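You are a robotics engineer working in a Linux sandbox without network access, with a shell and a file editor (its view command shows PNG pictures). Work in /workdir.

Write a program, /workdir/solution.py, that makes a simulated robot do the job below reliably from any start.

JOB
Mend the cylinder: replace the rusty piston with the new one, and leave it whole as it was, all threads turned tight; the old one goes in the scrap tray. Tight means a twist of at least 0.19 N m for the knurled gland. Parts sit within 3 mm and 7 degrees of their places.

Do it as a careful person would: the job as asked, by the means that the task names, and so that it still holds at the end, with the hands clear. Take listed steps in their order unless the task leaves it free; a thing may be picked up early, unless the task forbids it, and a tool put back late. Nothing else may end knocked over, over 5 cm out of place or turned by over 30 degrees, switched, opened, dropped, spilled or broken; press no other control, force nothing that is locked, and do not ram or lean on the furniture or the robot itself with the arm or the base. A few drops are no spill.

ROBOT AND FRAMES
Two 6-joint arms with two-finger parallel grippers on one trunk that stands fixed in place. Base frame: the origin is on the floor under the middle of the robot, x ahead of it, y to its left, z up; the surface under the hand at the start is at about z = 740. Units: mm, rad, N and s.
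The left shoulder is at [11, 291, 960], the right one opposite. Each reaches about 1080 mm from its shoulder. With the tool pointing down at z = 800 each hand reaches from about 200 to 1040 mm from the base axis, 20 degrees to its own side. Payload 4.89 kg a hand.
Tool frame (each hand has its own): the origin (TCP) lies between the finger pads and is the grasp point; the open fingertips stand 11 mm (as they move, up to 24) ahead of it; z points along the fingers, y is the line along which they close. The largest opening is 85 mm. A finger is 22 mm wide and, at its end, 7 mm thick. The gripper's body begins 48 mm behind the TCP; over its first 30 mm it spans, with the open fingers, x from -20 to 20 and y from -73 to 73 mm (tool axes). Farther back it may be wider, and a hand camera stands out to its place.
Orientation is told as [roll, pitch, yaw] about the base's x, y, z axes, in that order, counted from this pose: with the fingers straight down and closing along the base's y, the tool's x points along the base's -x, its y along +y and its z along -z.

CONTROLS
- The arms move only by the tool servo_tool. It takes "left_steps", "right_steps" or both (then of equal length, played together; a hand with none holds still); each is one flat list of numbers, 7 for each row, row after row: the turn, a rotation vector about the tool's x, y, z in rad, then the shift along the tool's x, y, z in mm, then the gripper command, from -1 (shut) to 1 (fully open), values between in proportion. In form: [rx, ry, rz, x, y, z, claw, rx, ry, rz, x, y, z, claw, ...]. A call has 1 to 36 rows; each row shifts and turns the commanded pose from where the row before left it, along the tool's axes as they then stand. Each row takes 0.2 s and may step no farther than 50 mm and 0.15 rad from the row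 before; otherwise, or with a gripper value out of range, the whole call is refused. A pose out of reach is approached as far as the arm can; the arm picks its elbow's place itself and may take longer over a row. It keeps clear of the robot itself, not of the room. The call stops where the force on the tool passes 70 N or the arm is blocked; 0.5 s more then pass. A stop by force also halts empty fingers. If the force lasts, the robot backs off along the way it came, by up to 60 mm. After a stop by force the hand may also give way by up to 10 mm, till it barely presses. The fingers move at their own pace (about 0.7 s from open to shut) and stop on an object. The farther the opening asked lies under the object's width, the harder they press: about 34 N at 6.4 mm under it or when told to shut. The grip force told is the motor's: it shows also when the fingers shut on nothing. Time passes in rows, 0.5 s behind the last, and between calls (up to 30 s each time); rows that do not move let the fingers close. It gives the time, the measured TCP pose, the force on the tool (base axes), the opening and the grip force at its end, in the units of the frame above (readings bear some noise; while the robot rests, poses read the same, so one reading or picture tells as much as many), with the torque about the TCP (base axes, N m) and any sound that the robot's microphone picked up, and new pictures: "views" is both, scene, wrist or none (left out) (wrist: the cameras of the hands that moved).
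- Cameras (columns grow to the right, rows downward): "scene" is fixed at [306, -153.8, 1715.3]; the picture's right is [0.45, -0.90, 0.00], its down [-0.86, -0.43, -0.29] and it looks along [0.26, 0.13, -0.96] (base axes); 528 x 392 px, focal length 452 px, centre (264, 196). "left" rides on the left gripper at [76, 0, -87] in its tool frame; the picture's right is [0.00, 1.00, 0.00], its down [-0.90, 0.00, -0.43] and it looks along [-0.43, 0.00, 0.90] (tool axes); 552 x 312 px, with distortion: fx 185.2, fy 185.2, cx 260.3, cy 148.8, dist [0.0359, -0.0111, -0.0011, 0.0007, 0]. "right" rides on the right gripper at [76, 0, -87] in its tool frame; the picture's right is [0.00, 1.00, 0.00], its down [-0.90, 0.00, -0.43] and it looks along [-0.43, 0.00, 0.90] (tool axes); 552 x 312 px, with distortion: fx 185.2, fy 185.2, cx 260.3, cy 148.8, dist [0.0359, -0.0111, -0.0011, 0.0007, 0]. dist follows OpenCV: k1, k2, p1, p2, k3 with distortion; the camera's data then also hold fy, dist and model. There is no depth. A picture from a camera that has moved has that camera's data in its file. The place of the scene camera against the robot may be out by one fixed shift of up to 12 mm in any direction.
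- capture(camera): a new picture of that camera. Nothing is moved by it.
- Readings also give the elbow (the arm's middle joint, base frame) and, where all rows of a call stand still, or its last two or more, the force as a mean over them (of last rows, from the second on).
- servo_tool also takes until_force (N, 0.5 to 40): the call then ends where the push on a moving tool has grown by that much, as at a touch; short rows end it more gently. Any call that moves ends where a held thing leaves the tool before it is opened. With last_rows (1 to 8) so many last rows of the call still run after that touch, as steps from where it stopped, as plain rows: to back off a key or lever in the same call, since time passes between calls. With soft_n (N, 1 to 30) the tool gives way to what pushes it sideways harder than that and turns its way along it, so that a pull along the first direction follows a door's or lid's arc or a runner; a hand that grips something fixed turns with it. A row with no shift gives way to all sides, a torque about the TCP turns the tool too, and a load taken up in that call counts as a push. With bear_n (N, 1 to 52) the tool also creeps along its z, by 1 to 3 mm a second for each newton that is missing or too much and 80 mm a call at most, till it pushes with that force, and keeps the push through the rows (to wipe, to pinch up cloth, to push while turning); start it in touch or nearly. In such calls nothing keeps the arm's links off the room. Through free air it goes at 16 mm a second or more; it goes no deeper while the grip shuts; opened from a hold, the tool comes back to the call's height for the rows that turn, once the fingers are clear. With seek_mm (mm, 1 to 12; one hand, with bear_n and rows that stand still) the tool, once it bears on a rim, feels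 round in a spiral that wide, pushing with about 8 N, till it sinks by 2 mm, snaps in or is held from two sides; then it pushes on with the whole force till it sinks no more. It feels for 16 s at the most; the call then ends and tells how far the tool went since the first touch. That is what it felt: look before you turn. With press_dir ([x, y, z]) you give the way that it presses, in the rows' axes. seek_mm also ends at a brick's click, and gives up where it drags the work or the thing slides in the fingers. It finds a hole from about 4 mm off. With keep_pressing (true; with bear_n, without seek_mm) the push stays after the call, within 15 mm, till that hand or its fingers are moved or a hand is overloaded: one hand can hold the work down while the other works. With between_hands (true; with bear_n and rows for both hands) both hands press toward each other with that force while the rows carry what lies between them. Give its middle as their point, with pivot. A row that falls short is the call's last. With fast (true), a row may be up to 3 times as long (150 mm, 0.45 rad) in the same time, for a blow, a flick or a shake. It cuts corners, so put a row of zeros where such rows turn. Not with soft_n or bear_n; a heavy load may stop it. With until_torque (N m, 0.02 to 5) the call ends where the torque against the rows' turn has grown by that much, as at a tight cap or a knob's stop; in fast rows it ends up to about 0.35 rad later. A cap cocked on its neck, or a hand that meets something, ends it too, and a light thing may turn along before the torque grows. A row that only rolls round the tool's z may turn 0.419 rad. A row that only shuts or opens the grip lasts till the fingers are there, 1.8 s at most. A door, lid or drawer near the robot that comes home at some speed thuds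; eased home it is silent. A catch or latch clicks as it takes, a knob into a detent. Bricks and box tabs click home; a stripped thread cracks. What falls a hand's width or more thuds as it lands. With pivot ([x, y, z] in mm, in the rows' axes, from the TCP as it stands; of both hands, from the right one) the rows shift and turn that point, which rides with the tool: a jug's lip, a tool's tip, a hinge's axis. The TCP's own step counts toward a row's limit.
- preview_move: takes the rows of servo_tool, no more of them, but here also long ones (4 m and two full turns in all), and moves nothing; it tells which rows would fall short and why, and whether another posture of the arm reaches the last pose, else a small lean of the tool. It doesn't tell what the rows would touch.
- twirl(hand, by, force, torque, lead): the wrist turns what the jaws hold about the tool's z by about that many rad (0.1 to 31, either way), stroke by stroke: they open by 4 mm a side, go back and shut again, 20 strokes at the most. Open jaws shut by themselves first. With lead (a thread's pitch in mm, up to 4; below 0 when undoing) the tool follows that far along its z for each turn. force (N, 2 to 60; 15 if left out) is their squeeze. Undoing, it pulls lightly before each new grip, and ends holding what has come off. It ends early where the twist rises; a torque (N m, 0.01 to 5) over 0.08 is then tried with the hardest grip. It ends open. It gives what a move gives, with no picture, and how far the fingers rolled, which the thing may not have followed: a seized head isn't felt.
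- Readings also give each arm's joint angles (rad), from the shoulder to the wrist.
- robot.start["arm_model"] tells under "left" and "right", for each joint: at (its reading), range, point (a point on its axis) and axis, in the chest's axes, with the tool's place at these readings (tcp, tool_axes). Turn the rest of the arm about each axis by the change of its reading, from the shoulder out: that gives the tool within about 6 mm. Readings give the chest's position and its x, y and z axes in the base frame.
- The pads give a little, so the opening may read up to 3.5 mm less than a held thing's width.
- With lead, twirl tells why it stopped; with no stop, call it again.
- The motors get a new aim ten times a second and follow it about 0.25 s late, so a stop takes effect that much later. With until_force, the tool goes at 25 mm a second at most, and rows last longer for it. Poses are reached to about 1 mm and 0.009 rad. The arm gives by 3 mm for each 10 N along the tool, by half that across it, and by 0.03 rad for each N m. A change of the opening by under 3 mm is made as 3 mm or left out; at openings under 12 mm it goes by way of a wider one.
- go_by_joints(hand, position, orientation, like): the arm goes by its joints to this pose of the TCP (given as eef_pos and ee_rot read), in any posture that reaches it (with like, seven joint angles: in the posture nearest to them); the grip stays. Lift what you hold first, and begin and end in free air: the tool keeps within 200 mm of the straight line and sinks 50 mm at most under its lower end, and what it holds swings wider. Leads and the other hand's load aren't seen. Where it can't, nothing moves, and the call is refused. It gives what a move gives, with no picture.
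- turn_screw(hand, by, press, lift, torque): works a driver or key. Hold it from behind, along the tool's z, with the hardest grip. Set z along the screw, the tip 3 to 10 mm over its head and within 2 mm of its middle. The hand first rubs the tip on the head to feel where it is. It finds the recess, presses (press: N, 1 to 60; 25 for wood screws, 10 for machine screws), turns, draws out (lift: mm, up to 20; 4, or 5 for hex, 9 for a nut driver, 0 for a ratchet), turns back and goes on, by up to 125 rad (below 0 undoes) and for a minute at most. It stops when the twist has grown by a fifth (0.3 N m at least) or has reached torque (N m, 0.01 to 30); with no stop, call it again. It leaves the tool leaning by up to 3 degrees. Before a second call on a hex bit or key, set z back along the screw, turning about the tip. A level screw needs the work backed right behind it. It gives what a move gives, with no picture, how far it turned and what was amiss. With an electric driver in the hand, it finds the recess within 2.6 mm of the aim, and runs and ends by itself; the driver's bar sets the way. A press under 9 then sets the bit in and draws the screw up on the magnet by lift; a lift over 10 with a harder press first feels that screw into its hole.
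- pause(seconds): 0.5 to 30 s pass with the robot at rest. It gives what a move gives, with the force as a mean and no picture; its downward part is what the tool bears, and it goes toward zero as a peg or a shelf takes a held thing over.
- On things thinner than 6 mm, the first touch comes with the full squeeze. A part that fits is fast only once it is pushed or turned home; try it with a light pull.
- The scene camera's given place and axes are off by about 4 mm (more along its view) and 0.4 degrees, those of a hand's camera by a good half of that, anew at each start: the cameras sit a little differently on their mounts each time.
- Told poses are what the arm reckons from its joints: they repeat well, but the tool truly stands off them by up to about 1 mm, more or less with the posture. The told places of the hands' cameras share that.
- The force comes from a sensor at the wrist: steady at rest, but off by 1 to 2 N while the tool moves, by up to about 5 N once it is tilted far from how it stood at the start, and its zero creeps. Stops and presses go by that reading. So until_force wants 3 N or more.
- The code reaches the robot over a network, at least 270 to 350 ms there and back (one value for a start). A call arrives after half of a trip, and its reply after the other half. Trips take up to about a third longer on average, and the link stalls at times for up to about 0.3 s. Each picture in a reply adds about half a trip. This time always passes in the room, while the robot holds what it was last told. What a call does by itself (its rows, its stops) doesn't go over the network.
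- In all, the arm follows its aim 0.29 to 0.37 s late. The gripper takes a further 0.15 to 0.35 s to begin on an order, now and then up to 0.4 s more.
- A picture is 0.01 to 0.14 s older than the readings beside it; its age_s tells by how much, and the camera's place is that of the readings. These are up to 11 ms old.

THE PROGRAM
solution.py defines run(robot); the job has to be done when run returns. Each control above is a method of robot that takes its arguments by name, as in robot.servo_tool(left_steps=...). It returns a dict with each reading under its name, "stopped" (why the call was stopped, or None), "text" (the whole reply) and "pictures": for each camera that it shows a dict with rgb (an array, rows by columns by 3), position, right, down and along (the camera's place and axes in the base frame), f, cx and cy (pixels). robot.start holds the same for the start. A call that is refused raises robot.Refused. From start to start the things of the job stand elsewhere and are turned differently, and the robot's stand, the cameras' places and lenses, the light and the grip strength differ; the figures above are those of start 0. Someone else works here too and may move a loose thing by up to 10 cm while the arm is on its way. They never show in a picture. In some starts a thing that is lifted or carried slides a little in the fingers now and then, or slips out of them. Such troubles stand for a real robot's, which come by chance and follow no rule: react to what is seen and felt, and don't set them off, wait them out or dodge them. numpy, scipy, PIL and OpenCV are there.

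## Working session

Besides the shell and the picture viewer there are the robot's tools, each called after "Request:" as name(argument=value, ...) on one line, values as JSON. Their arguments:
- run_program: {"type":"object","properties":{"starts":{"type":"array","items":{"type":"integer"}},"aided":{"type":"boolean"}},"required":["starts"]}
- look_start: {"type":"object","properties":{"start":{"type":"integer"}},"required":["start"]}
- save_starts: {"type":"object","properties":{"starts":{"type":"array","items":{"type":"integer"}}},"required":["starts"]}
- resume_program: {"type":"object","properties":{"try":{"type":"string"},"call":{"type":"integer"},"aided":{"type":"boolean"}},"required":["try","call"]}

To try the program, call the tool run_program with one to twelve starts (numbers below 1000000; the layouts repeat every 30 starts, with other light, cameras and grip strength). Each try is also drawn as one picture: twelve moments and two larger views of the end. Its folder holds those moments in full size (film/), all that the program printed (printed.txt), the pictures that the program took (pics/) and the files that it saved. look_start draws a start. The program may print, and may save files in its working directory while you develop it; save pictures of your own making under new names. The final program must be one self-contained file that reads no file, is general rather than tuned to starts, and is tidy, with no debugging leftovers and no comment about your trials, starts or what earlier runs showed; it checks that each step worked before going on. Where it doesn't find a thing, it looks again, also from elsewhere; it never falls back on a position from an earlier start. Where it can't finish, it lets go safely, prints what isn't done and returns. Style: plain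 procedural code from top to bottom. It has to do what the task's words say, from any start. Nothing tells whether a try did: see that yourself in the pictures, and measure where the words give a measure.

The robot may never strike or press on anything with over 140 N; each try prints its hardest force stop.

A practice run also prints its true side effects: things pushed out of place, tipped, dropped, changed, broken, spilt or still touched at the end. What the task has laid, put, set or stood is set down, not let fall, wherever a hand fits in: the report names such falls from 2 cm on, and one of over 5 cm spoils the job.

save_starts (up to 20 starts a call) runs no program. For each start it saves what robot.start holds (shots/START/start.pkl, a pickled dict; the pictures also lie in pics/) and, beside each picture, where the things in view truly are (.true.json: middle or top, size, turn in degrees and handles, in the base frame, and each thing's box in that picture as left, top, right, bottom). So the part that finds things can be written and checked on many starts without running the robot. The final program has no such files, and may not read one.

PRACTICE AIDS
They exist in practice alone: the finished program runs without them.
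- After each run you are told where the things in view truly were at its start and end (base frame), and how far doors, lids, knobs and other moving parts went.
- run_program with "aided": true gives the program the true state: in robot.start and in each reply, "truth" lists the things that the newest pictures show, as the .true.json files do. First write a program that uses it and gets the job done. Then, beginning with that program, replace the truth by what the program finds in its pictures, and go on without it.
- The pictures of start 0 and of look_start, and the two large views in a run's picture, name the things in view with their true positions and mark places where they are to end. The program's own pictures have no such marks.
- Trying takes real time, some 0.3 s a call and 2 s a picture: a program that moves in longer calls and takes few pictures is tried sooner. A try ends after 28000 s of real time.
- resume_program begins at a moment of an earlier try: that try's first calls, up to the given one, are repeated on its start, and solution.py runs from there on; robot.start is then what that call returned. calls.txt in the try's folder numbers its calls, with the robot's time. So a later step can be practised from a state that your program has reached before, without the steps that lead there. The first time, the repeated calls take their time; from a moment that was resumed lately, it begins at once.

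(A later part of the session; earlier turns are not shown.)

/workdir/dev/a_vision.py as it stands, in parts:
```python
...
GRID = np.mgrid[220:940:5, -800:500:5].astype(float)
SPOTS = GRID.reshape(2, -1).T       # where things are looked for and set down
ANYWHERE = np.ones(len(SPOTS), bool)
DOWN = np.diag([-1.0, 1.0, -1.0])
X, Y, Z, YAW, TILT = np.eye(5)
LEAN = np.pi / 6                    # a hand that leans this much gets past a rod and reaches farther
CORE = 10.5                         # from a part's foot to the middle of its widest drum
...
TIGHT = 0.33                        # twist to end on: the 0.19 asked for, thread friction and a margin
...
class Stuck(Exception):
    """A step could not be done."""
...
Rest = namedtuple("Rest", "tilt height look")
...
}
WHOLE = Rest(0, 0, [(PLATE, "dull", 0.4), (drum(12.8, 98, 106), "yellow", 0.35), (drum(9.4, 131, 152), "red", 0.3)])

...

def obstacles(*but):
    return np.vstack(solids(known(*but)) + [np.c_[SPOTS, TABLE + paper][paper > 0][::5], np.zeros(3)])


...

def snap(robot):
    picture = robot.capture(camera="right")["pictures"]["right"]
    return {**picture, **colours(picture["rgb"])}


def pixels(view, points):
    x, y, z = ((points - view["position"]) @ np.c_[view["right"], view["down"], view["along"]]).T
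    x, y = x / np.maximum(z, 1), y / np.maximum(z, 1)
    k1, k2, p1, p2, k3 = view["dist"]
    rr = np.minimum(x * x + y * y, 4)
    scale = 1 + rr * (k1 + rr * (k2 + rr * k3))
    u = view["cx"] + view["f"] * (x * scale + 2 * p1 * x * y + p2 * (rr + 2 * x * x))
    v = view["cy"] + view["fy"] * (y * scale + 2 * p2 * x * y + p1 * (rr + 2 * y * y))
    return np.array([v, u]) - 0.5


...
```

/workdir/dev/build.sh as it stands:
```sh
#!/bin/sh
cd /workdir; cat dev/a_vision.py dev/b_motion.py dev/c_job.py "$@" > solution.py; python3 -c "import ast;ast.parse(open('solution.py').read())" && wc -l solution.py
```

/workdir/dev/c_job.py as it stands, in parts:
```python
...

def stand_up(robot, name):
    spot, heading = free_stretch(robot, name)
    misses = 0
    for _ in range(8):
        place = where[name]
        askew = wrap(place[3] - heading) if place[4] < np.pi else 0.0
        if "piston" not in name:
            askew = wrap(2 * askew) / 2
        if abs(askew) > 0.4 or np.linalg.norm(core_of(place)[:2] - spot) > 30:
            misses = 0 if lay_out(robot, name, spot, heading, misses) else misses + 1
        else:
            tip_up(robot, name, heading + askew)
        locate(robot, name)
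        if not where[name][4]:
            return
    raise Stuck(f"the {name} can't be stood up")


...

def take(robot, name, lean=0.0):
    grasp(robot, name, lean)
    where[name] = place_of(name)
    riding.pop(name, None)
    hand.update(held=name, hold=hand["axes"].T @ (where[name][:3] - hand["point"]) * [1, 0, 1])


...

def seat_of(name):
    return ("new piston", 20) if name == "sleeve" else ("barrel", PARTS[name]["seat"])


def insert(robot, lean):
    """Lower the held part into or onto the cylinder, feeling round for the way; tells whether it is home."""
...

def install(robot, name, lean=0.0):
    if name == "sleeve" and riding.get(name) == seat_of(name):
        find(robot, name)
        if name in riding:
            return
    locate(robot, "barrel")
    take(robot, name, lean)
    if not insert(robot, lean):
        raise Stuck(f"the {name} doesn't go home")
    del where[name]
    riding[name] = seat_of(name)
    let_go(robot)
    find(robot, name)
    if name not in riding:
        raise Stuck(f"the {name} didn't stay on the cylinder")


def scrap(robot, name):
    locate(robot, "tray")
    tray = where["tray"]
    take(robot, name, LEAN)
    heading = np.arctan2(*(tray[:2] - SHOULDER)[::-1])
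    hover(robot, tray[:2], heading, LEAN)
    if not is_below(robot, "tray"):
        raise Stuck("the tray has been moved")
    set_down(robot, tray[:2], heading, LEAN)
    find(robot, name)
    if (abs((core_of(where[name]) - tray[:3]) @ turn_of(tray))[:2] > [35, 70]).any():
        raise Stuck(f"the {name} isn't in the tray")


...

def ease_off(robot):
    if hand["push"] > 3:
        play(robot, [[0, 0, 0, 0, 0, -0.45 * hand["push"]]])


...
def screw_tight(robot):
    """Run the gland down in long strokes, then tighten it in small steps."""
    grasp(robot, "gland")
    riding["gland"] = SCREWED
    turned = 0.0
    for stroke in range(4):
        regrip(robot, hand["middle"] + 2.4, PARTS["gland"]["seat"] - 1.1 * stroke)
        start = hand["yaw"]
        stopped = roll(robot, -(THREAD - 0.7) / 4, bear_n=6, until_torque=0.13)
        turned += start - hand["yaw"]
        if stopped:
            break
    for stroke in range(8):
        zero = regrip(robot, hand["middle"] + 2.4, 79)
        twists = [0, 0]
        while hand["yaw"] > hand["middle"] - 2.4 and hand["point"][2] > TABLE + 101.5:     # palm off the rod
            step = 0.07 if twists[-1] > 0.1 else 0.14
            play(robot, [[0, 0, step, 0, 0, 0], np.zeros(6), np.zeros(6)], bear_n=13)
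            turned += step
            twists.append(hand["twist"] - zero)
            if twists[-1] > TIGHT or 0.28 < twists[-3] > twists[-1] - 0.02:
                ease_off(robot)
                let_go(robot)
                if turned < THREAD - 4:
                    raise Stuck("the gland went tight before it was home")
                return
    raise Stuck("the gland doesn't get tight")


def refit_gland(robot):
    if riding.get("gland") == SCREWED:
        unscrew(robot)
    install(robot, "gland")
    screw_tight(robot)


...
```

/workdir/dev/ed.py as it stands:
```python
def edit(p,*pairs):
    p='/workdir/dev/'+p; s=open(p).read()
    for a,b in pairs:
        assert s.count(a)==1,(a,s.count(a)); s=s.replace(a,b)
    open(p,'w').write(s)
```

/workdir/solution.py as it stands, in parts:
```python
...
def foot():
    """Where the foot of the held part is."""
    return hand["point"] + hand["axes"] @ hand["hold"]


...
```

```bash
cd /workdir && python3 - <<'E'
import sys; sys.path.insert(0,'/workdir/dev')
from ed import edit
edit('a_vision.py',
('''X, Y, Z, YAW, TILT = np.eye(5)
''','''X, Y, YAW = np.eye(5)[[0, 1, 3]]    # unit changes of a place
'''),
('''SPOTS = GRID.reshape(2, -1).T       # where things are looked for and set down
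''','''SPOTS = GRID.reshape(2, -1).T       # the table, as spots on which things are looked for and set down
'''),
('''WHOLE = Rest(0, 0,''','''
# The cylinder with all its parts on.
WHOLE = Rest(0, 0,'''),
('''def obstacles(*but):
''','''def obstacles(*but):
    """Points on the leaflets and on the known things, without the named ones."""
'''),
('''def pixels(view, points):
''','''def pixels(view, points):
    """Rows and columns at which points show in a picture."""
'''),
('''def snap(robot):
''','''def snap(robot):
    """A view: a picture from the right hand, with its camera's data and its colour masks."""
'''))
edit('c_job.py',
('''def stand_up(robot, name):
''','''def stand_up(robot, name):
    """Bring a toppled part to a clear stretch of the table and tip it upright there."""
'''),
('''def take(robot, name, lean=0.0):
''','''def take(robot, name, lean=0.0):
    """Grip a part in order to carry it."""
'''),
('''def seat_of(name):
''','''def seat_of(name):
    """What a part is put on, and how high above that one's foot."""
'''),
('''def install(robot, name, lean=0.0):
''','''def install(robot, name, lean=0.0):
    """Put a part in or on the cylinder, and see that it is there."""
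'''),
('''def scrap(robot, name):
''','''def scrap(robot, name):
    """Stand a part in the middle of the tray, and see that it is there."""
'''),
('''def ease_off(robot):
''','''def ease_off(robot):
    """Take the push off what the hand bears on."""
'''),
('''def refit_gland(robot):
''','''def refit_gland(robot):
    """Put the gland on and tighten it; if it has gone on wrong, it comes off again first."""
'''),
('''            if twists[-1] > TIGHT or 0.28 < twists[-3] > twists[-1] - 0.02:
''','''            barrel_follows = twists[-3] > max(0.28, twists[-1] - 0.02)
            if twists[-1] > TIGHT or barrel_follows:
'''),
('''                    raise Stuck("the gland went tight before it was home")
                return
''','''                    raise Stuck("the gland went tight before it was home")
                print(f"The gland is tightened with {max(twists):.2f} N m.")
                return
'''))
E
dev/build.sh; cp solution.py dev/sol_final1.py; sed -n 1,52p solution.py; sed -n '/^def screw_tight/,$p' solution.py
```

```text
973 solution.py
"""Mend the air cylinder: swap the rusty piston for the new one.

The right hand does the work and its camera does the looking. The guard and the gland come
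off and are set aside, the pistons are swapped, the stop sleeve moves over to the new piston,
the gland and the guard go back on, and the rusty piston goes in the scrap tray.

A "place" is [x, y, z, yaw, tilt] of the middle of a thing's foot. Units: mm, rad, N, N m.
"""
from collections import namedtuple
from itertools import product

import cv2
import numpy as np
from scipy.ndimage import map_coordinates
from scipy.spatial.distance import cdist
from scipy.spatial.transform import Rotation as Rot

TABLE = 740.0
TRAVEL = 935.0                      # height at which an empty hand clears all the parts
SHOULDER = np.array([60.0, -420.0])
CAMERA = np.array([76.0, 0, -87])   # in tool axes
PARKED = np.array([450.0, 520, 1120])
LOOKOUTS = np.array([(470, -40, 1130), (520, -260, 1070), (480, 170, 1070),
                     (370, -80, 1070), (640, -40, 1080), (560, -540, 1070)])
GRID = np.mgrid[220:940:5, -800:500:5].astype(float)
SPOTS = GRID.reshape(2, -1).T       # the table, as spots on which things are looked for and set down
ANYWHERE = np.ones(len(SPOTS), bool)
DOWN = np.diag([-1.0, 1.0, -1.0])
X, Y, YAW = np.eye(5)[[0, 1, 3]]    # unit changes of a place
LEAN = np.pi / 6                    # a hand that leans this much gets past a rod and reaches farther
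CORE = 10.5                         # from a part's foot to the middle of its widest drum
GAP = 24.0                          # by how much the open fingers are wider than a part
THREAD = 18.7                       # turn of the gland from resting on the barrel to tight
TIGHT = 0.33                        # twist to end on: the 0.19 asked for, thread friction and a margin
SEEN = 0.3                          # least contrast that counts as seeing a thing
SCREWED = ("barrel", 76)            # how the gland sits when it is on its thread

hand = {}                           # the right hand: its readings, its aim and what it holds
where = {}                          # loose thing -> place
riding = {}                         # part -> (what it sits on, height above that one's foot)
paper = np.zeros(len(SPOTS))        # for each spot, how high a leaflet stands there
bare = np.zeros(len(SPOTS), bool)   # for each spot, whether it was last seen as bare mat
alien = np.zeros(len(SPOTS), bool)  # for each spot, whether it is taken by something not of this job


class Stuck(Exception):
    """A step could not be done."""


class Dropped(Exception):
    """The held part has left the fingers."""

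def screw_tight(robot):
    """Run the gland down in long strokes, then tighten it in small steps."""
    grasp(robot, "gland")
    riding["gland"] = SCREWED
    turned = 0.0
    for stroke in range(4):
        regrip(robot, hand["middle"] + 2.4, PARTS["gland"]["seat"] - 1.1 * stroke)
        start = hand["yaw"]
        stopped = roll(robot, -(THREAD - 0.7) / 4, bear_n=6, until_torque=0.13)
        turned += start - hand["yaw"]
        if stopped:
            break
    for stroke in range(8):
        zero = regrip(robot, hand["middle"] + 2.4, 79)
        twists = [0, 0]
        while hand["yaw"] > hand["middle"] - 2.4 and hand["point"][2] > TABLE + 101.5:     # palm off the rod
            step = 0.07 if twists[-1] > 0.1 else 0.14
            play(robot, [[0, 0, step, 0, 0, 0], np.zeros(6), np.zeros(6)], bear_n=13)
            turned += step
            twists.append(hand["twist"] - zero)
            barrel_follows = twists[-3] > max(0.28, twists[-1] - 0.02)
            if twists[-1] > TIGHT or barrel_follows:
                ease_off(robot)
                let_go(robot)
                if turned < THREAD - 4:
                    raise Stuck("the gland went tight before it was home")
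                print(f"The gland is tightened with {max(twists):.2f} N m.")
                return
    raise Stuck("the gland doesn't get tight")


def refit_gland(robot):
    """Put the gland on and tighten it; if it has gone on wrong, it comes off again first."""
    if riding.get("gland") == SCREWED:
        unscrew(robot)
    install(robot, "gland")
    screw_tight(robot)


# ---------------------------------------------------------------- the job

def survey(robot):
    """Move the left arm out of the way and find the things of the job."""
    pictures = [robot.start["pictures"][camera] for camera in ("left", "right")]
    for picture in pictures:
        map_leaflets(picture)
    reply = robot.pause(seconds=0.5)
    axes = Rot.from_euler("xyz", reply["left_ee_rot"]).as_matrix() @ DOWN
    row = np.r_[0, 0, 0, axes.T @ (PARKED - reply["left_eef_pos"]) / 16, 1]
    note(robot.servo_tool(left_steps=np.tile(row, 16).tolist(), views="none"))
    look_round(robot, {"barrel": [WHOLE], "new piston": RESTS["new piston"][:1], "tray": RESTS["tray"]},
               SPOTS[:, 1] > -480)
    map_aliens([*pictures, look_from(robot, LOOKOUTS[0])])


def straighten(robot, name):
    """Close the fingers loosely over the cylinder, both ways, so that a part stuck askew up there slides home."""
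    axis = where["barrel"][:2]
    hand["jaws"] = 85
    shift_up(robot, max(TABLE + 250 - hand["aim"][2], 0))
    hover(robot, axis, 0.0, least=TABLE + 250)
    reach(robot, np.r_[axis, TABLE + 168])
    for turn in (0.0, np.pi / 2, -np.pi / 2):
        roll(robot, turn)
        jaws(robot, PARTS[name]["width"] + 5)
        jaws(robot, 85)


def after_drop(robot):
    """A part that falls near a seat of its own may be on it; else it has to be searched for."""
    name, spot = hand["held"], foot()[:2]
    print(f"The {name} slipped out of the fingers.")
    del where[name]
    seats = [seat_of(name)] + [("rusty piston", 20)] * (name == "sleeve")
    if name == "rusty piston" and "new piston" in riding:
        seats = []
    gaps = {np.linalg.norm(place_of(seat[0])[:2] - spot): seat for seat in seats if seat[0] in known()}
    if min(gaps, default=np.inf) < 80:
        riding[name] = gaps[min(gaps)]
    let_go(robot)
    if base_of(name) == "barrel":
        straighten(robot, name)


def clear_hand(robot):
    """Set down what the hand holds, and lift it clear."""
    if hand["held"]:
        set_down(robot, free_spot(robot))
    elif hand["jaws"] == 0:
        ease_off(robot)
        let_go(robot)


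def persist(robot, step, *arguments):
    """Try a step until it works; tells whether it did."""
    troubles = 0
    for _ in range(9):
        try:
            try:
                clear_hand(robot)
                step(robot, *arguments)
                return True
            except Dropped:
                after_drop(robot)
        except (Stuck, robot.Refused) as trouble:
            print(f"Trouble: {trouble}.")
            troubles += 1
            if troubles == 4:
                break
    return False


STEPS = [
    ("find the cylinder, the new piston and the tray", survey),
    ("take the guard off", set_aside, "guard"),
    ("unscrew the gland", unscrew),
    ("take the gland off", set_aside, "gland"),
    ("draw the rusty piston", set_aside, "rusty piston"),
    ("put the new piston in", install, "new piston"),
    ("move the stop sleeve over", install, "sleeve", LEAN),
    ("screw the gland on tight", refit_gland),
    ("put the guard on", install, "guard"),
    ("put the rusty piston in the tray", scrap, "rusty piston"),
    ("lift the hand clear", look_from, LOOKOUTS[0]),
]


def run(robot):
    hand.update(held=None, hold=np.zeros(3), jaws=85, wanted_lean=0.0)
    riding.update({"guard": seat_of("guard"), "gland": SCREWED,
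                   "rusty piston": seat_of("rusty piston"), "sleeve": ("rusty piston", 20)})
    for index, (_, *step) in enumerate(STEPS):
        if not persist(robot, *step):
            persist(robot, look_from, LOOKOUTS[0])
            print("Not done:", "; ".join(text for text, *_ in STEPS[index:-1]) or STEPS[-1][0])
            return
    print("The cylinder is mended and the rusty piston is in the scrap tray.")
```

Request:
run_program(starts=[118,119,120,121,122,123,124,125,126,127,128,129], aided=false)

```text
start 118: the program ran to its end; ended at 655 s after 268 calls; force stops 0; side effects: none; picture: runs/031_start118/film.png
truly, at the start (base frame, mm): cylinder barrel middle [584.0, -29.0, 784.0], turned -60.0 degrees; new piston middle [578.0, -126.0, 803.0], turned -37.0 degrees; thread guard middle [584.0, -29.0, 881.0], turned -60.0 degrees; knurled gland middle [584.0, -29.0, 832.0], turned -60.0 degrees; rusty piston middle [584.0, -29.0, 825.0], turned -60.0 degrees; scrap tray top [605.0, 198.0, 744.0], turned 79.0 degrees; scrap tray middle [605.0, 198.0, 755.0], turned -101.0 degrees; leaflet middle [828.0, -13.0, 873.0], turned -90.0 degrees; thick lobed hub middle [531.0, -445.0, 756.0], turned -90.0 degrees; thin lobed hub middle [660.0, -445.0, 756.0], turned -55.0 degrees
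truly, at the end (base frame, mm): cylinder barrel middle [580.0, -26.0, 784.0], turned -62.0 degrees; new piston middle [580.0, -26.0, 825.0], turned -40.0 degrees; thread guard middle [580.0, -26.0, 881.0], turned -58.0 degrees; knurled gland middle [580.0, -26.0, 832.0], turned 88.0 degrees; rusty piston middle [606.0, 197.0, 807.0], turned -10.0 degrees; scrap tray top [605.0, 198.0, 744.0], turned 79.0 degrees; brown box inner wall middle [375.0, 648.0, 741.0], turned to 0.0 degrees (shut 90.0, open 0.0); brown box wall top middle [375.0, 675.0, 741.0], turned to -0.0 degrees (shut 90.0, open 0.0); brown box right front ear middle [481.0, 701.0, 741.0], turned to -0.0 degrees (shut 90.0, open 0.0); brown box front wall middle [375.0, 703.0, 741.0], turned to -0.0 degrees (shut 90.0, open 0.0); collar middle [564.0, 715.0, 748.0], turned -90.0 degrees
truly, parts that move: brown box inner wall turns from 90 (shut) to 0 (open) degrees: 0 at the start, 0 to 0 on the way, 0 at the end; brown box wall top turns from 90 (shut) to 0 (open) degrees: -0 at the start, -0 to -0 on the way, -0 at the end; brown box right front ear turns from 90 (shut) to 0 (open) degrees: -0 at the start, -0 to -0 on the way, -0 at the end; brown box front wall turns from 90 (shut) to 0 (open) degrees: -0 at the start, -0 to -0 on the way, -0 at the end
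The gland is tightened with 0.36 N m.
The cylinder is mended and the rusty piston is in the scrap tray.

start 119: the program ran to its end; ended at 707 s after 286 calls; force stops 0; side effects: none; picture: runs/031_start119/film.png
truly, at the start (base frame, mm): cylinder barrel middle [580.0, -44.0, 784.0], turned -14.0 degrees; new piston middle [574.0, -152.0, 803.0], turned -105.0 degrees; thread guard middle [580.0, -44.0, 881.0], turned -14.0 degrees; knurled gland middle [580.0, -44.0, 832.0], turned -14.0 degrees; rusty piston middle [580.0, -44.0, 825.0], turned -14.0 degrees; scrap tray top [682.0, 122.0, 744.0], turned 119.0 degrees; thick lobed hub middle [631.0, -445.0, 756.0], turned -90.0 degrees; scrap tray middle [682.0, 122.0, 755.0], turned -61.0 degrees; thin lobed hub middle [761.0, -444.0, 756.0], turned -55.0 degrees; flex disc middle [795.0, -575.0, 746.0], turned -90.0 degrees
truly, at the end (base frame, mm): cylinder barrel middle [578.0, -42.0, 784.0], turned -15.0 degrees; new piston middle [578.0, -42.0, 825.0], turned -106.0 degrees; thread guard middle [578.0, -42.0, 881.0], turned -30.0 degrees; knurled gland middle [578.0, -42.0, 832.0], turned 143.0 degrees; rusty piston middle [683.0, 121.0, 807.0], turned 74.0 degrees; scrap tray top [682.0, 122.0, 744.0], turned 119.0 degrees; brown box inner wall middle [475.0, 648.0, 741.0], turned to 0.0 degrees (shut 90.0, open 0.0); brown box wall top middle [475.0, 675.0, 741.0], turned to -0.0 degrees (shut 90.0, open 0.0); brown box front wall middle [475.0, 703.0, 741.0], turned to -0.0 degrees (shut 90.0, open 0.0); brown box left front ear middle [369.0, 701.0, 741.0], turned to -0.0 degrees (shut 90.0, open 0.0); brown box right front ear middle [580.0, 701.0, 741.0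], turned to -0.0 degrees (shut 90.0, open 0.0)
truly, parts that move: brown box inner wall turns from 90 (shut) to 0 (open) degrees: 0 at the start, 0 to 0 on the way, 0 at the end; brown box wall top turns from 90 (shut) to 0 (open) degrees: -0 at the start, -0 to -0 on the way, -0 at the end; brown box front wall turns from 90 (shut) to 0 (open) degrees: -0 at the start, -0 to -0 on the way, -0 at the end; brown box left front ear turns from 90 (shut) to 0 (open) degrees: -0 at the start, -0 to -0 on the way, -0 at the end; brown box right front ear turns from 90 (shut) to 0 (open) degrees: -0 at the start, -0 to -0 on the way, -0 at the end
The gland slipped out of the fingers.
The gland is tightened with 0.35 N m.
The cylinder is mended and the rusty piston is in the scrap tray.

start 120: the program ran to its end; ended at 663 s after 264 calls; force stops 0; side effects: none; picture: runs/031_start120/film.png
truly, at the start (base frame, mm): cylinder barrel middle [669.0, -130.0, 784.0], turned -106.0 degrees; new piston middle [502.0, -129.0, 803.0], turned 3.0 degrees; thread guard middle [669.0, -130.0, 881.0], turned -106.0 degrees; knurled gland middle [669.0, -130.0, 832.0], turned -106.0 degrees; rusty piston middle [669.0, -130.0, 825.0], turned -106.0 degrees; scrap tray top [585.0, 172.0, 744.0], turned 68.0 degrees; scrap tray middle [585.0, 172.0, 755.0], turned -112.0 degrees; thin lobed hub middle [660.0, -445.0, 756.0], turned -55.0 degrees; thick lobed hub middle [531.0, -445.0, 756.0], turned -90.0 degrees; leaflet middle [856.0, 15.0, 873.0], turned -92.0 degrees; flex disc middle [695.0, -575.0, 746.0], turned -90.0 degrees; leaflet middle [879.0, -630.0, 873.0], turned -90.0 degrees
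truly, at the end (base frame, mm): cylinder barrel middle [670.0, -131.0, 784.0], turned -108.0 degrees; new piston middle [670.0, -131.0, 825.0], turned 1.0 degrees; thread guard middle [670.0, -131.0, 881.0], turned -106.0 degrees; knurled gland middle [670.0, -131.0, 832.0], turned 25.0 degrees; rusty piston middle [587.0, 171.0, 807.0], turned -58.0 degrees; scrap tray top [585.0, 172.0, 744.0], turned 68.0 degrees; brown box inner wall middle [375.0, 648.0, 741.0], turned to 0.0 degrees (shut 90.0, open 0.0); brown box right front ear middle [481.0, 701.0, 741.0], turned to -0.0 degrees (shut 90.0, open 0.0); collar middle [564.0, 715.0, 748.0], turned -90.0 degrees
truly, parts that move: brown box inner wall turns from 90 (shut) to 0 (open) degrees: 0 at the start, 0 to 0 on the way, 0 at the end; brown box right front ear turns from 90 (shut) to 0 (open) degrees: -0 at the start, -0 to -0 on the way, -0 at the end; brown box wall top turns from 90 (shut) to 0 (open) degrees: -0 at the start, -0 to -0 on the way, -0 at the end; brown box front wall turns from 90 (shut) to 0 (open) degrees: -0 at the start, -0 to -0 on the way, -0 at the end
The gland is tightened with 0.38 N m.
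The cylinder is mended and the rusty piston is in the scrap tray.

start 121: the program ran to its end; ended at 683 s after 279 calls; force stops 0; side effects: none; picture: runs/031_start121/film.png
truly, at the start (base frame, mm): cylinder barrel middle [618.0, -188.0, 784.0], turned -126.0 degrees; new piston middle [572.0, -80.0, 803.0], turned 37.0 degrees; thread guard middle [618.0, -188.0, 881.0], turned -126.0 degrees; knurled gland middle [618.0, -188.0, 832.0], turned -126.0 degrees; rusty piston middle [618.0, -188.0, 825.0], turned -126.0 degrees; scrap tray top [505.0, 193.0, 744.0], turned 99.0 degrees; thick lobed hub middle [531.0, -445.0, 756.0], turned -90.0 degrees; scrap tray middle [505.0, 193.0, 755.0], turned -81.0 degrees; thin lobed hub middle [661.0, -444.0, 756.0], turned -55.0 degrees
truly, at the end (base frame, mm): cylinder barrel middle [618.0, -185.0, 784.0], turned -128.0 degrees; new piston middle [618.0, -185.0, 825.0], turned 35.0 degrees; thread guard middle [618.0, -185.0, 881.0], turned -132.0 degrees; knurled gland middle [618.0, -185.0, 832.0], turned 27.0 degrees; rusty piston middle [506.0, 193.0, 807.0], turned -71.0 degrees; scrap tray top [505.0, 193.0, 744.0], turned 99.0 degrees; brown box inner wall middle [375.0, 648.0, 741.0], turned to 0.0 degrees (shut 90.0, open 0.0); brown box wall top middle [375.0, 675.0, 741.0], turned to -0.0 degrees (shut 90.0, open 0.0); brown box right front ear middle [480.0, 701.0, 741.0], turned to -0.0 degrees (shut 90.0, open 0.0); brown box front wall middle [375.0, 703.0, 741.0], turned to -0.0 degrees (shut 90.0, open 0.0); collar middle [564.0, 715.0, 748.0], turned -90.0 degrees; scrap tray middle [505.0, 193.0, 755.0], turned -81.0 degrees
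truly, parts that move: brown box inner wall turns from 90 (shut) to 0 (open) degrees: 0 at the start, 0 to 0 on the way, 0 at the end; brown box wall top turns from 90 (shut) to 0 (open) degrees: -0 at the start, -0 to -0 on the way, -0 at the end; brown box right front ear turns from 90 (shut) to 0 (open) degrees: -0 at the start, -0 to -0 on the way, -0 at the end; brown box front wall turns from 90 (shut) to 0 (open) degrees: -0 at the start, -0 to -0 on the way, -0 at the end
The gland slipped out of the fingers.
The gland is tightened with 0.35 N m.
The cylinder is mended and the rusty piston is in the scrap tray.

start 122: the program ran to its end; ended at 652 s after 264 calls; force stops 0; side effects: none; picture: runs/031_start122/film.png
truly, at the start (base frame, mm): cylinder barrel middle [503.0, -33.0, 784.0], turned -104.0 degrees; new piston middle [770.0, -114.0, 803.0], turned -85.0 degrees; thread guard middle [503.0, -33.0, 881.0], turned -104.0 degrees; knurled gland middle [503.0, -33.0, 832.0], turned -104.0 degrees; rusty piston middle [503.0, -33.0, 825.0], turned -104.0 degrees; scrap tray top [691.0, 148.0, 744.0], turned 98.0 degrees; scrap tray middle [691.0, 148.0, 755.0], turned -82.0 degrees; leaflet middle [925.0, -55.0, 873.0], turned -89.0 degrees; thin lobed hub middle [710.0, -495.0, 756.0], turned -55.0 degrees; thick lobed hub middle [581.0, -495.0, 756.0], turned -90.0 degrees
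truly, at the end (base frame, mm): cylinder barrel middle [502.0, -34.0, 784.0], turned -104.0 degrees; new piston middle [502.0, -34.0, 825.0], turned -85.0 degrees; thread guard middle [502.0, -34.0, 881.0], turned -105.0 degrees; knurled gland middle [502.0, -34.0, 832.0], turned 57.0 degrees; rusty piston middle [692.0, 148.0, 807.0], turned -34.0 degrees; scrap tray top [691.0, 148.0, 744.0], turned 98.0 degrees; brown box inner wall middle [425.0, 598.0, 741.0], turned to 0.0 degrees (shut 90.0, open 0.0); brown box wall top middle [425.0, 625.0, 741.0], turned to -0.0 degrees (shut 90.0, open 0.0); brown box front wall middle [425.0, 653.0, 741.0], turned to -0.0 degrees (shut 90.0, open 0.0); brown box right front ear middle [531.0, 651.0, 741.0], turned to -0.0 degrees (shut 90.0, open 0.0); collar middle [614.0, 665.0, 748.0], turned -90.0 degrees
truly, parts that move: brown box inner wall turns from 90 (shut) to 0 (open) degrees: 0 at the start, 0 to 0 on the way, 0 at the end; brown box wall top turns from 90 (shut) to 0 (open) degrees: -0 at the start, -0 to -0 on the way, -0 at the end; brown box front wall turns from 90 (shut) to 0 (open) degrees: -0 at the start, -0 to -0 on the way, -0 at the end; brown box right front ear turns from 90 (shut) to 0 (open) degrees: -0 at the start, -0 to -0 on the way, -0 at the end; brown box left front ear turns from 90 (shut) to 0 (open) degrees: -0 at the start, -0 to -0 on the way, -0 at the end
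The gland is tightened with 0.36 N m.
The cylinder is mended and the rusty piston is in the scrap tray.

start 123: the program ran to its end; ended at 668 s after 264 calls; force stops 0; side effects: none; picture: runs/031_start123/film.png
truly, at the start (base frame, mm): cylinder barrel middle [625.0, -78.0, 784.0], turned -68.0 degrees; new piston middle [504.0, -118.0, 803.0], turned -92.0 degrees; thread guard middle [625.0, -78.0, 881.0], turned -68.0 degrees; knurled gland middle [625.0, -78.0, 832.0], turned -68.0 degrees; rusty piston middle [625.0, -78.0, 825.0], turned -68.0 degrees; scrap tray top [588.0, 114.0, 744.0], turned 71.0 degrees; thick lobed hub middle [581.0, -495.0, 756.0], turned -90.0 degrees; leaflet middle [877.0, -104.0, 873.0], turned -89.0 degrees; thin lobed hub middle [711.0, -494.0, 756.0], turned -55.0 degrees; scrap tray middle [588.0, 114.0, 755.0], turned -109.0 degrees
truly, at the end (base frame, mm): cylinder barrel middle [622.0, -83.0, 784.0], turned -69.0 degrees; new piston middle [623.0, -84.0, 825.0], turned -105.0 degrees; thread guard middle [623.0, -84.0, 881.0], turned -139.0 degrees; knurled gland middle [622.0, -83.0, 832.0], turned 76.0 degrees; rusty piston middle [589.0, 115.0, 807.0], turned 1.0 degrees; scrap tray top [588.0, 114.0, 744.0], turned 71.0 degrees; brown box inner wall middle [425.0, 598.0, 741.0], turned to 0.0 degrees (shut 90.0, open 0.0); brown box wall top middle [425.0, 625.0, 741.0], turned to -0.0 degrees (shut 90.0, open 0.0); brown box front wall middle [425.0, 653.0, 741.0], turned to -0.0 degrees (shut 90.0, open 0.0); brown box right front ear middle [530.0, 651.0, 741.0], turned to -0.0 degrees (shut 90.0, open 0.0); brown box left front ear middle [319.0, 651.0, 741.0], turned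 to -0.0 degrees (shut 90.0, open 0.0); scrap tray middle [588.0, 114.0, 755.0], turned -109.0 degrees; collar middle [614.0, 665.0, 748.0], turned -90.0 degrees
truly, parts that move: brown box inner wall turns from 90 (shut) to 0 (open) degrees: 0 at the start, 0 to 0 on the way, 0 at the end; brown box wall top turns from 90 (shut) to 0 (open) degrees: -0 at the start, -0 to -0 on the way, -0 at the end; brown box front wall turns from 90 (shut) to 0 (open) degrees: -0 at the start, -0 to -0 on the way, -0 at the end; brown box right front ear turns from 90 (shut) to 0 (open) degrees: -0 at the start, -0 to -0 on the way, -0 at the end; brown box left front ear turns from 90 (shut) to 0 (open) degrees: -0 at the start, -0 to -0 on the way, -0 at the end
The gland is tightened with 0.33 N m.
The cylinder is mended and the rusty piston is in the scrap tray.

start 124: the program ran to its end; ended at 654 s after 264 calls; force stops 0; side effects: none; picture: runs/031_start124/film.png
truly, at the start (base frame, mm): cylinder barrel middle [570.0, -69.0, 784.0], turned -169.0 degrees; new piston middle [468.0, -164.0, 803.0], turned -84.0 degrees; thread guard middle [570.0, -69.0, 881.0], turned -169.0 degrees; knurled gland middle [570.0, -69.0, 832.0], turned -169.0 degrees; rusty piston middle [570.0, -69.0, 825.0], turned -169.0 degrees; scrap tray top [584.0, 211.0, 744.0], turned 66.0 degrees; scrap tray middle [584.0, 211.0, 755.0], turned -114.0 degrees; thick lobed hub middle [531.0, -445.0, 756.0], turned -90.0 degrees; thin lobed hub middle [660.0, -445.0, 756.0], turned -55.0 degrees
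truly, at the end (base frame, mm): cylinder barrel middle [571.0, -71.0, 784.0], turned -169.0 degrees; new piston middle [571.0, -71.0, 825.0], turned -85.0 degrees; thread guard middle [571.0, -71.0, 881.0], turned -168.0 degrees; knurled gland middle [571.0, -71.0, 832.0], turned 18.0 degrees; rusty piston middle [585.0, 210.0, 807.0], turned -92.0 degrees; scrap tray top [584.0, 211.0, 744.0], turned 66.0 degrees; brown box inner wall middle [375.0, 648.0, 741.0], turned to 0.0 degrees (shut 90.0, open 0.0); brown box wall top middle [375.0, 675.0, 741.0], turned to -0.0 degrees (shut 90.0, open 0.0); brown box right front ear middle [481.0, 701.0, 741.0], turned to -0.0 degrees (shut 90.0, open 0.0); brown box front wall middle [375.0, 703.0, 741.0], turned to -0.0 degrees (shut 90.0, open 0.0); collar middle [564.0, 715.0, 748.0], turned -90.0 degrees
truly, parts that move: brown box inner wall turns from 90 (shut) to 0 (open) degrees: 0 at the start, 0 to 0 on the way, 0 at the end; brown box wall top turns from 90 (shut) to 0 (open) degrees: -0 at the start, -0 to -0 on the way, -0 at the end; brown box right front ear turns from 90 (shut) to 0 (open) degrees: -0 at the start, -0 to -0 on the way, -0 at the end; brown box front wall turns from 90 (shut) to 0 (open) degrees: -0 at the start, -0 to -0 on the way, -0 at the end
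The gland is tightened with 0.36 N m.
The cylinder is mended and the rusty piston is in the scrap tray.

start 125: the program ran to its end; ended at 686 s after 275 calls; force stops 0; side effects: none; picture: runs/031_start125/film.png
truly, at the start (base frame, mm): cylinder barrel middle [553.0, -176.0, 784.0], turned -126.0 degrees; new piston middle [572.0, -30.0, 803.0], turned 130.0 degrees; thread guard middle [553.0, -176.0, 881.0], turned -126.0 degrees; knurled gland middle [553.0, -176.0, 832.0], turned -126.0 degrees; rusty piston middle [553.0, -176.0, 825.0], turned -126.0 degrees; scrap tray top [644.0, 81.0, 744.0], turned 100.0 degrees; scrap tray middle [644.0, 81.0, 755.0], turned -80.0 degrees; thick lobed hub middle [581.0, -445.0, 756.0], turned -90.0 degrees
truly, at the end (base frame, mm): cylinder barrel middle [550.0, -181.0, 784.0], turned -126.0 degrees; new piston middle [550.0, -181.0, 825.0], turned 128.0 degrees; thread guard middle [550.0, -182.0, 881.0], turned -127.0 degrees; knurled gland middle [550.0, -181.0, 832.0], turned 13.0 degrees; rusty piston middle [644.0, 80.0, 807.0], turned -83.0 degrees; scrap tray top [644.0, 81.0, 744.0], turned 100.0 degrees; brown box inner wall middle [425.0, 648.0, 741.0], turned to 0.0 degrees (shut 90.0, open 0.0); brown box wall top middle [425.0, 675.0, 741.0], turned to -0.0 degrees (shut 90.0, open 0.0); brown box front wall middle [425.0, 703.0, 741.0], turned to -0.0 degrees (shut 90.0, open 0.0); brown box right front ear middle [531.0, 701.0, 741.0], turned to -0.0 degrees (shut 90.0, open 0.0); scrap tray middle [644.0, 81.0, 755.0], turned -80.0 degrees; brown box left front ear middle [319.0, 701.0, 741.0], turned to -0.0 degrees (shut 90.0, open 0.0)
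truly, parts that move: brown box inner wall turns from 90 (shut) to 0 (open) degrees: 0 at the start, 0 to 0 on the way, 0 at the end; brown box wall top turns from 90 (shut) to 0 (open) degrees: -0 at the start, -0 to -0 on the way, -0 at the end; brown box front wall turns from 90 (shut) to 0 (open) degrees: -0 at the start, -0 to -0 on the way, -0 at the end; brown box right front ear turns from 90 (shut) to 0 (open) degrees: -0 at the start, -0 to -0 on the way, -0 at the end; brown box left front ear turns from 90 (shut) to 0 (open) degrees: -0 at the start, -0 to -0 on the way, -0 at the end
The gland is tightened with 0.35 N m.
The cylinder is mended and the rusty piston is in the scrap tray.

start 126: the program ran to its end; ended at 678 s after 262 calls; force stops 0; side effects: none; picture: runs/031_start126/film.png
truly, at the start (base frame, mm): cylinder barrel middle [609.0, -180.0, 784.0], turned -55.0 degrees; new piston middle [501.0, -71.0, 803.0], turned 144.0 degrees; thread guard middle [609.0, -180.0, 881.0], turned -55.0 degrees; knurled gland middle [609.0, -180.0, 832.0], turned -55.0 degrees; rusty piston middle [609.0, -180.0, 825.0], turned -55.0 degrees; scrap tray top [665.0, 176.0, 744.0], turned 66.0 degrees; thick lobed hub middle [581.0, -445.0, 756.0], turned -90.0 degrees; thin lobed hub middle [711.0, -444.0, 756.0], turned -55.0 degrees; flex disc middle [745.0, -575.0, 746.0], turned -90.0 degrees; spacer bush middle [555.0, -715.0, 748.0], turned -90.0 degrees; spacer bush middle [610.0, -715.0, 748.0], turned -90.0 degrees; flange screw middle [688.0, -707.0, 763.0], turned -90.0 degrees
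truly, at the end (base frame, mm): cylinder barrel middle [610.0, -180.0, 784.0], turned -55.0 degrees; new piston middle [610.0, -180.0, 825.0], turned 143.0 degrees; thread guard middle [610.0, -180.0, 881.0], turned -51.0 degrees; knurled gland middle [610.0, -180.0, 832.0], turned 85.0 degrees; rusty piston middle [668.0, 176.0, 807.0], turned -10.0 degrees; scrap tray top [665.0, 176.0, 744.0], turned 66.0 degrees; brown box inner wall middle [425.0, 648.0, 741.0], turned to 0.0 degrees (shut 90.0, open 0.0); brown box wall top middle [425.0, 675.0, 741.0], turned to -0.0 degrees (shut 90.0, open 0.0); brown box front wall middle [425.0, 703.0, 741.0], turned to -0.0 degrees (shut 90.0, open 0.0); brown box right front ear middle [530.0, 701.0, 741.0], turned to -0.0 degrees (shut 90.0, open 0.0); brown box left front ear middle [319.0, 701.0, 741.0], turned to -0.0 degrees (shut 90.0, open 0.0)
truly, parts that move: brown box inner wall turns from 90 (shut) to 0 (open) degrees: 0 at the start, 0 to 0 on the way, 0 at the end; brown box wall top turns from 90 (shut) to 0 (open) degrees: -0 at the start, -0 to -0 on the way, -0 at the end; brown box front wall turns from 90 (shut) to 0 (open) degrees: -0 at the start, -0 to -0 on the way, -0 at the end; brown box right front ear turns from 90 (shut) to 0 (open) degrees: -0 at the start, -0 to -0 on the way, -0 at the end; brown box left front ear turns from 90 (shut) to 0 (open) degrees: -0 at the start, -0 to -0 on the way, -0 at the end
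The gland is tightened with 0.34 N m.
The cylinder is mended and the rusty piston is in the scrap tray.

start 127: the program ran to its end; ended at 664 s after 265 calls; force stops 0; side effects: none; picture: runs/031_start127/film.png
truly, at the start (base frame, mm): cylinder barrel middle [614.0, -163.0, 784.0], turned -61.0 degrees; new piston middle [523.0, -145.0, 803.0], turned 115.0 degrees; thread guard middle [614.0, -163.0, 881.0], turned -61.0 degrees; knurled gland middle [614.0, -163.0, 832.0], turned -61.0 degrees; rusty piston middle [614.0, -163.0, 825.0], turned -61.0 degrees; scrap tray top [477.0, 65.0, 744.0], turned 71.0 degrees; scrap tray middle [477.0, 65.0, 755.0], turned -109.0 degrees; thick lobed hub middle [531.0, -445.0, 756.0], turned -90.0 degrees; leaflet middle [850.0, 3.0, 873.0], turned -84.0 degrees; thin lobed hub middle [661.0, -444.0, 756.0], turned -55.0 degrees
truly, at the end (base frame, mm): cylinder barrel middle [613.0, -165.0, 784.0], turned -64.0 degrees; new piston middle [613.0, -165.0, 825.0], turned 111.0 degrees; thread guard middle [614.0, -165.0, 881.0], turned -61.0 degrees; knurled gland middle [613.0, -165.0, 832.0], turned 86.0 degrees; rusty piston middle [477.0, 65.0, 807.0], turned 28.0 degrees; scrap tray top [477.0, 65.0, 744.0], turned 71.0 degrees; scrap tray middle [477.0, 65.0, 755.0], turned -109.0 degrees; brown box inner wall middle [375.0, 648.0, 741.0], turned to 0.0 degrees (shut 90.0, open 0.0); brown box wall top middle [375.0, 675.0, 741.0], turned to -0.0 degrees (shut 90.0, open 0.0); brown box right front ear middle [480.0, 701.0, 741.0], turned to -0.0 degrees (shut 90.0, open 0.0); brown box front wall middle [375.0, 703.0, 741.0], turned to -0.0 degrees (shut 90.0, open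 0.0); collar middle [564.0, 715.0, 748.0], turned -90.0 degrees
truly, parts that move: brown box inner wall turns from 90 (shut) to 0 (open) degrees: 0 at the start, 0 to 0 on the way, 0 at the end; brown box wall top turns from 90 (shut) to 0 (open) degrees: -0 at the start, -0 to -0 on the way, -0 at the end; brown box right front ear turns from 90 (shut) to 0 (open) degrees: -0 at the start, -0 to -0 on the way, -0 at the end; brown box front wall turns from 90 (shut) to 0 (open) degrees: -0 at the start, -0 to -0 on the way, -0 at the end
The gland is tightened with 0.45 N m.
The cylinder is mended and the rusty piston is in the scrap tray.

start 128: the program ran to its end; ended at 898 s after 321 calls; force stops 0; side effects: none; picture: runs/031_start128/film.png
truly, at the start (base frame, mm): cylinder barrel middle [462.0, 99.0, 784.0], turned -131.0 degrees; new piston middle [553.0, -107.0, 803.0], turned -55.0 degrees; thread guard middle [462.0, 99.0, 881.0], turned -131.0 degrees; knurled gland middle [462.0, 99.0, 832.0], turned -131.0 degrees; rusty piston middle [462.0, 99.0, 825.0], turned -131.0 degrees; scrap tray top [636.0, 94.0, 744.0], turned 5.0 degrees; scrap tray middle [636.0, 94.0, 755.0], turned -175.0 degrees
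truly, at the end (base frame, mm): cylinder barrel middle [461.0, 98.0, 784.0], turned -131.0 degrees; new piston middle [462.0, 98.0, 825.0], turned -55.0 degrees; stop sleeve middle [461.0, 98.0, 792.0], turned -136.0 degrees; thread guard middle [431.0, -35.0, 751.0], turned -132.0 degrees; knurled gland middle [372.0, 227.0, 755.0], turned -1.0 degrees; rusty piston middle [517.0, -10.0, 803.0], turned -131.0 degrees; scrap tray top [636.0, 94.0, 744.0], turned 5.0 degrees; scrap tray middle [636.0, 94.0, 755.0], turned -175.0 degrees; brown box inner wall middle [375.0, 748.0, 741.0], turned to 0.0 degrees (shut 90.0, open 0.0)
truly, parts that move: brown box inner wall turns from 90 (shut) to 0 (open) degrees: 0 at the start, 0 to 0 on the way, 0 at the end
Trouble: the gland can't be gripped.
Trouble: the gland can't be gripped.
Trouble: the gland can't be gripped.
Trouble: the gland can't be gripped.
Not done: screw the gland on tight; put the guard on; put the rusty piston in the tray

start 129: the program ran to its end; ended at 983 s after 367 calls; force stops 0; side effects: none; picture: runs/031_start129/film.png
truly, at the start (base frame, mm): cylinder barrel middle [418.0, -210.0, 784.0], turned -129.0 degrees; new piston middle [584.0, -210.0, 803.0], turned 134.0 degrees; thread guard middle [418.0, -210.0, 881.0], turned -129.0 degrees; knurled gland middle [418.0, -210.0, 832.0], turned -129.0 degrees; rusty piston middle [418.0, -210.0, 825.0], turned -129.0 degrees; scrap tray top [511.0, -29.0, 744.0], turned 110.0 degrees; scrap tray middle [511.0, -29.0, 755.0], turned -70.0 degrees; leaflet middle [790.0, 34.0, 873.0], turned -97.0 degrees; thick lobed hub middle [531.0, -495.0, 756.0], turned -90.0 degrees; thin lobed hub middle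 [661.0, -494.0, 756.0], turned -55.0 degrees
truly, at the end (base frame, mm): cylinder barrel middle [417.0, -213.0, 784.0], turned -129.0 degrees; new piston middle [417.0, -214.0, 825.0], turned 133.0 degrees; thread guard middle [417.0, -213.0, 881.0], turned -58.0 degrees; knurled gland middle [417.0, -213.0, 832.0], turned 20.0 degrees; rusty piston middle [512.0, -29.0, 807.0], turned -77.0 degrees; scrap tray top [511.0, -29.0, 744.0], turned 110.0 degrees; scrap tray middle [511.0, -29.0, 755.0], turned -70.0 degrees; brown box inner wall middle [375.0, 598.0, 741.0], turned to 0.0 degrees (shut 90.0, open 0.0); brown box wall top middle [375.0, 625.0, 741.0], turned to -0.0 degrees (shut 90.0, open 0.0); brown box right front ear middle [480.0, 651.0, 741.0], turned to -0.0 degrees (shut 90.0, open 0.0); brown box front wall middle [375.0, 653.0, 741.0], turned to -0.0 degrees (shut 90.0, open 0.0); collar middle [564.0, 665.0, 748.0], turned -90.0 degrees; leaflet middle [790.0, 34.0, 873.0], turned -97.0 degrees; coupling spider middle [564.0, 745.0, 748.0], turned -90.0 degrees
truly, parts that move: brown box inner wall turns from 90 (shut) to 0 (open) degrees: 0 at the start, 0 to 0 on the way, 0 at the end; brown box wall top turns from 90 (shut) to 0 (open) degrees: -0 at the start, -0 to -0 on the way, -0 at the end; brown box right front ear turns from 90 (shut) to 0 (open) degrees: -0 at the start, -0 to -0 on the way, -0 at the end; brown box front wall turns from 90 (shut) to 0 (open) degrees: -0 at the start, -0 to -0 on the way, -0 at the end; brown box left front ear turns from 90 (shut) to 0 (open) degrees: -0 at the start, -0 to -0 on the way, -0 at the end
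The gland slipped out of the fingers.
The gland is tightened with 0.37 N m.
The guard slipped out of the fingers.
The cylinder is mended and the rusty piston is in the scrap tray.
```

View /workdir/runs/031_start128/film.png

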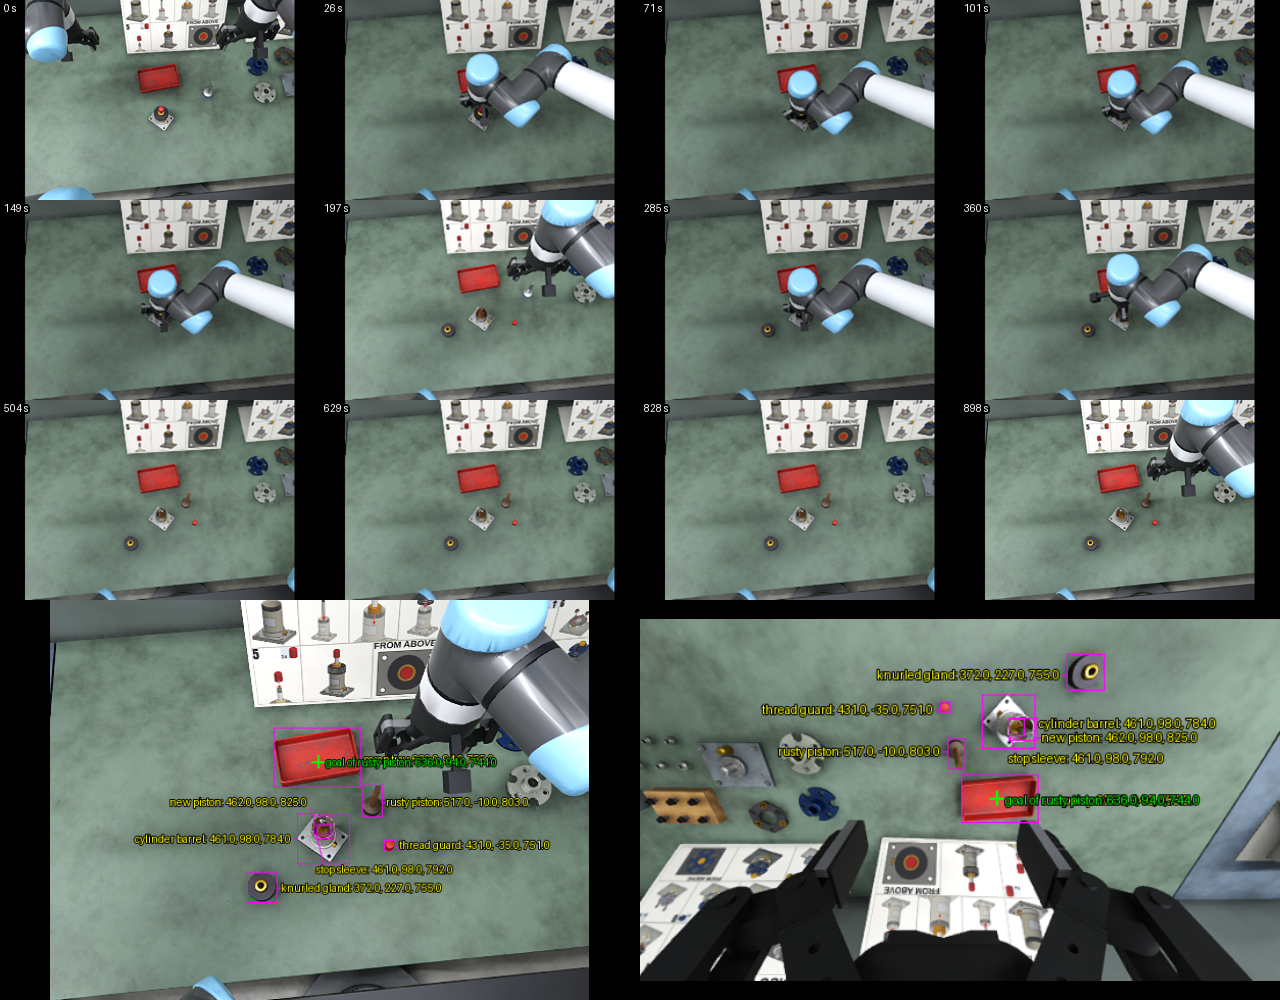

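```bash
cd /workdir; awk '{printf "%s:%s:%s ",$1,$2,substr($4,1,3)}' runs/031_start128/calls.txt | tr ' ' '\n' | sed -n 135,200p | tr '\n' ' '; ls runs/031_start128/pics | grep png | tr '\n' ' '; cat runs/031_start128/pics/$(ls runs/031_start128/pics | grep json | tail -1)
```

```text
135:347.6:ser 136:351.3:ser 137:352.9:ser 138:355.1:ser 139:359.6:ser 140:359.9:cap 141:363.4:ser 142:363.7:cap 143:370.1:ser 144:370.4:cap 145:373.8:ser 146:374.1:cap 147:380.5:ser 148:380.8:cap 149:384.3:ser 150:384.6:cap 151:388.7:ser 152:396.4:ser 153:398.7:ser 154:400.7:ser 155:404.1:ser 156:407.8:ser 157:408.1:cap 158:411.6:ser 159:411.9:cap 160:416.9:ser 161:418.1:ser 162:418.5:cap 163:423.9:ser 164:424.3:cap 165:427.7:ser 166:428.0:cap 167:434.4:ser 168:434.8:cap 169:438.2:ser 170:438.5:cap 171:442.6:ser 172:450.3:ser 173:452.4:ser 174:454.2:ser 175:457.6:ser 176:461.3:ser 177:461.6:cap 178:465.1:ser 179:465.4:cap 180:469.4:ser 181:477.1:ser 182:479.3:ser 183:481.4:ser 184:484.9:ser 185:488.5:ser 186:488.9:cap 187:492.3:ser 188:492.7:cap 189:496.7:ser 190:504.4:ser 191:506.6:ser 192:508.9:ser 193:512.3:ser 194:519.2:ser 195:520.4:ser 196:520.7:cap 197:524.3:ser 198:524.6:cap 199:531.8:ser 200:532.1:cap 000_left.png 000_right.png 000_scene.png 005_right.png 008_right.png 010_right.png 013_right.png 015_right.png 030_right.png 033_right.png 084_right.png 087_right.png 089_right.png 103_right.png 105_right.png 107_right.png 120_right.png 123_right.png 125_right.png 127_right.png 134_right.png 145_right.png 147_right.png 150_right.png 152_right.png 154_right.png 156_right.png 163_right.png 174_right.png 176_right.png 178_right.png 180_right.png 183_right.png 185_right.png 193_right.png 195_right.png 198_right.png 201_right.png 203_right.png 205_right.png 207_right.png 215_right.png 217_right.png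 225_right.png 227_right.png 236_right.png 238_right.png 241_right.png 243_right.png 250_right.png 253_right.png 260_right.png 262_right.png 270_right.png 272_right.png 281_right.png 283_right.png 286_right.png 288_right.png 296_right.png 298_right.png 306_right.png 308_right.png 316_right.png 318_right.png 326_right.png 328_right.png 332_right.png 334_right.png 341_right.png 343_right.png 351_right.png 353_right.png 360_right.png 362_right.png 371_right.png {"position": [394.4, -39.6, 1216.2], "right": [-0.0033, 1.0, -0.0027], "down": [0.9035, 0.0041, 0.4286], "along": [0.4286, -0.001, -0.9035], "f": 185.2, "cx": 260.3, "cy": 148.8, "fy": 185.2, "dist": [0.0359, -0.0111, -0.0011, 0.0007, 0], "model": "radial", "age_s": 0.054}
```

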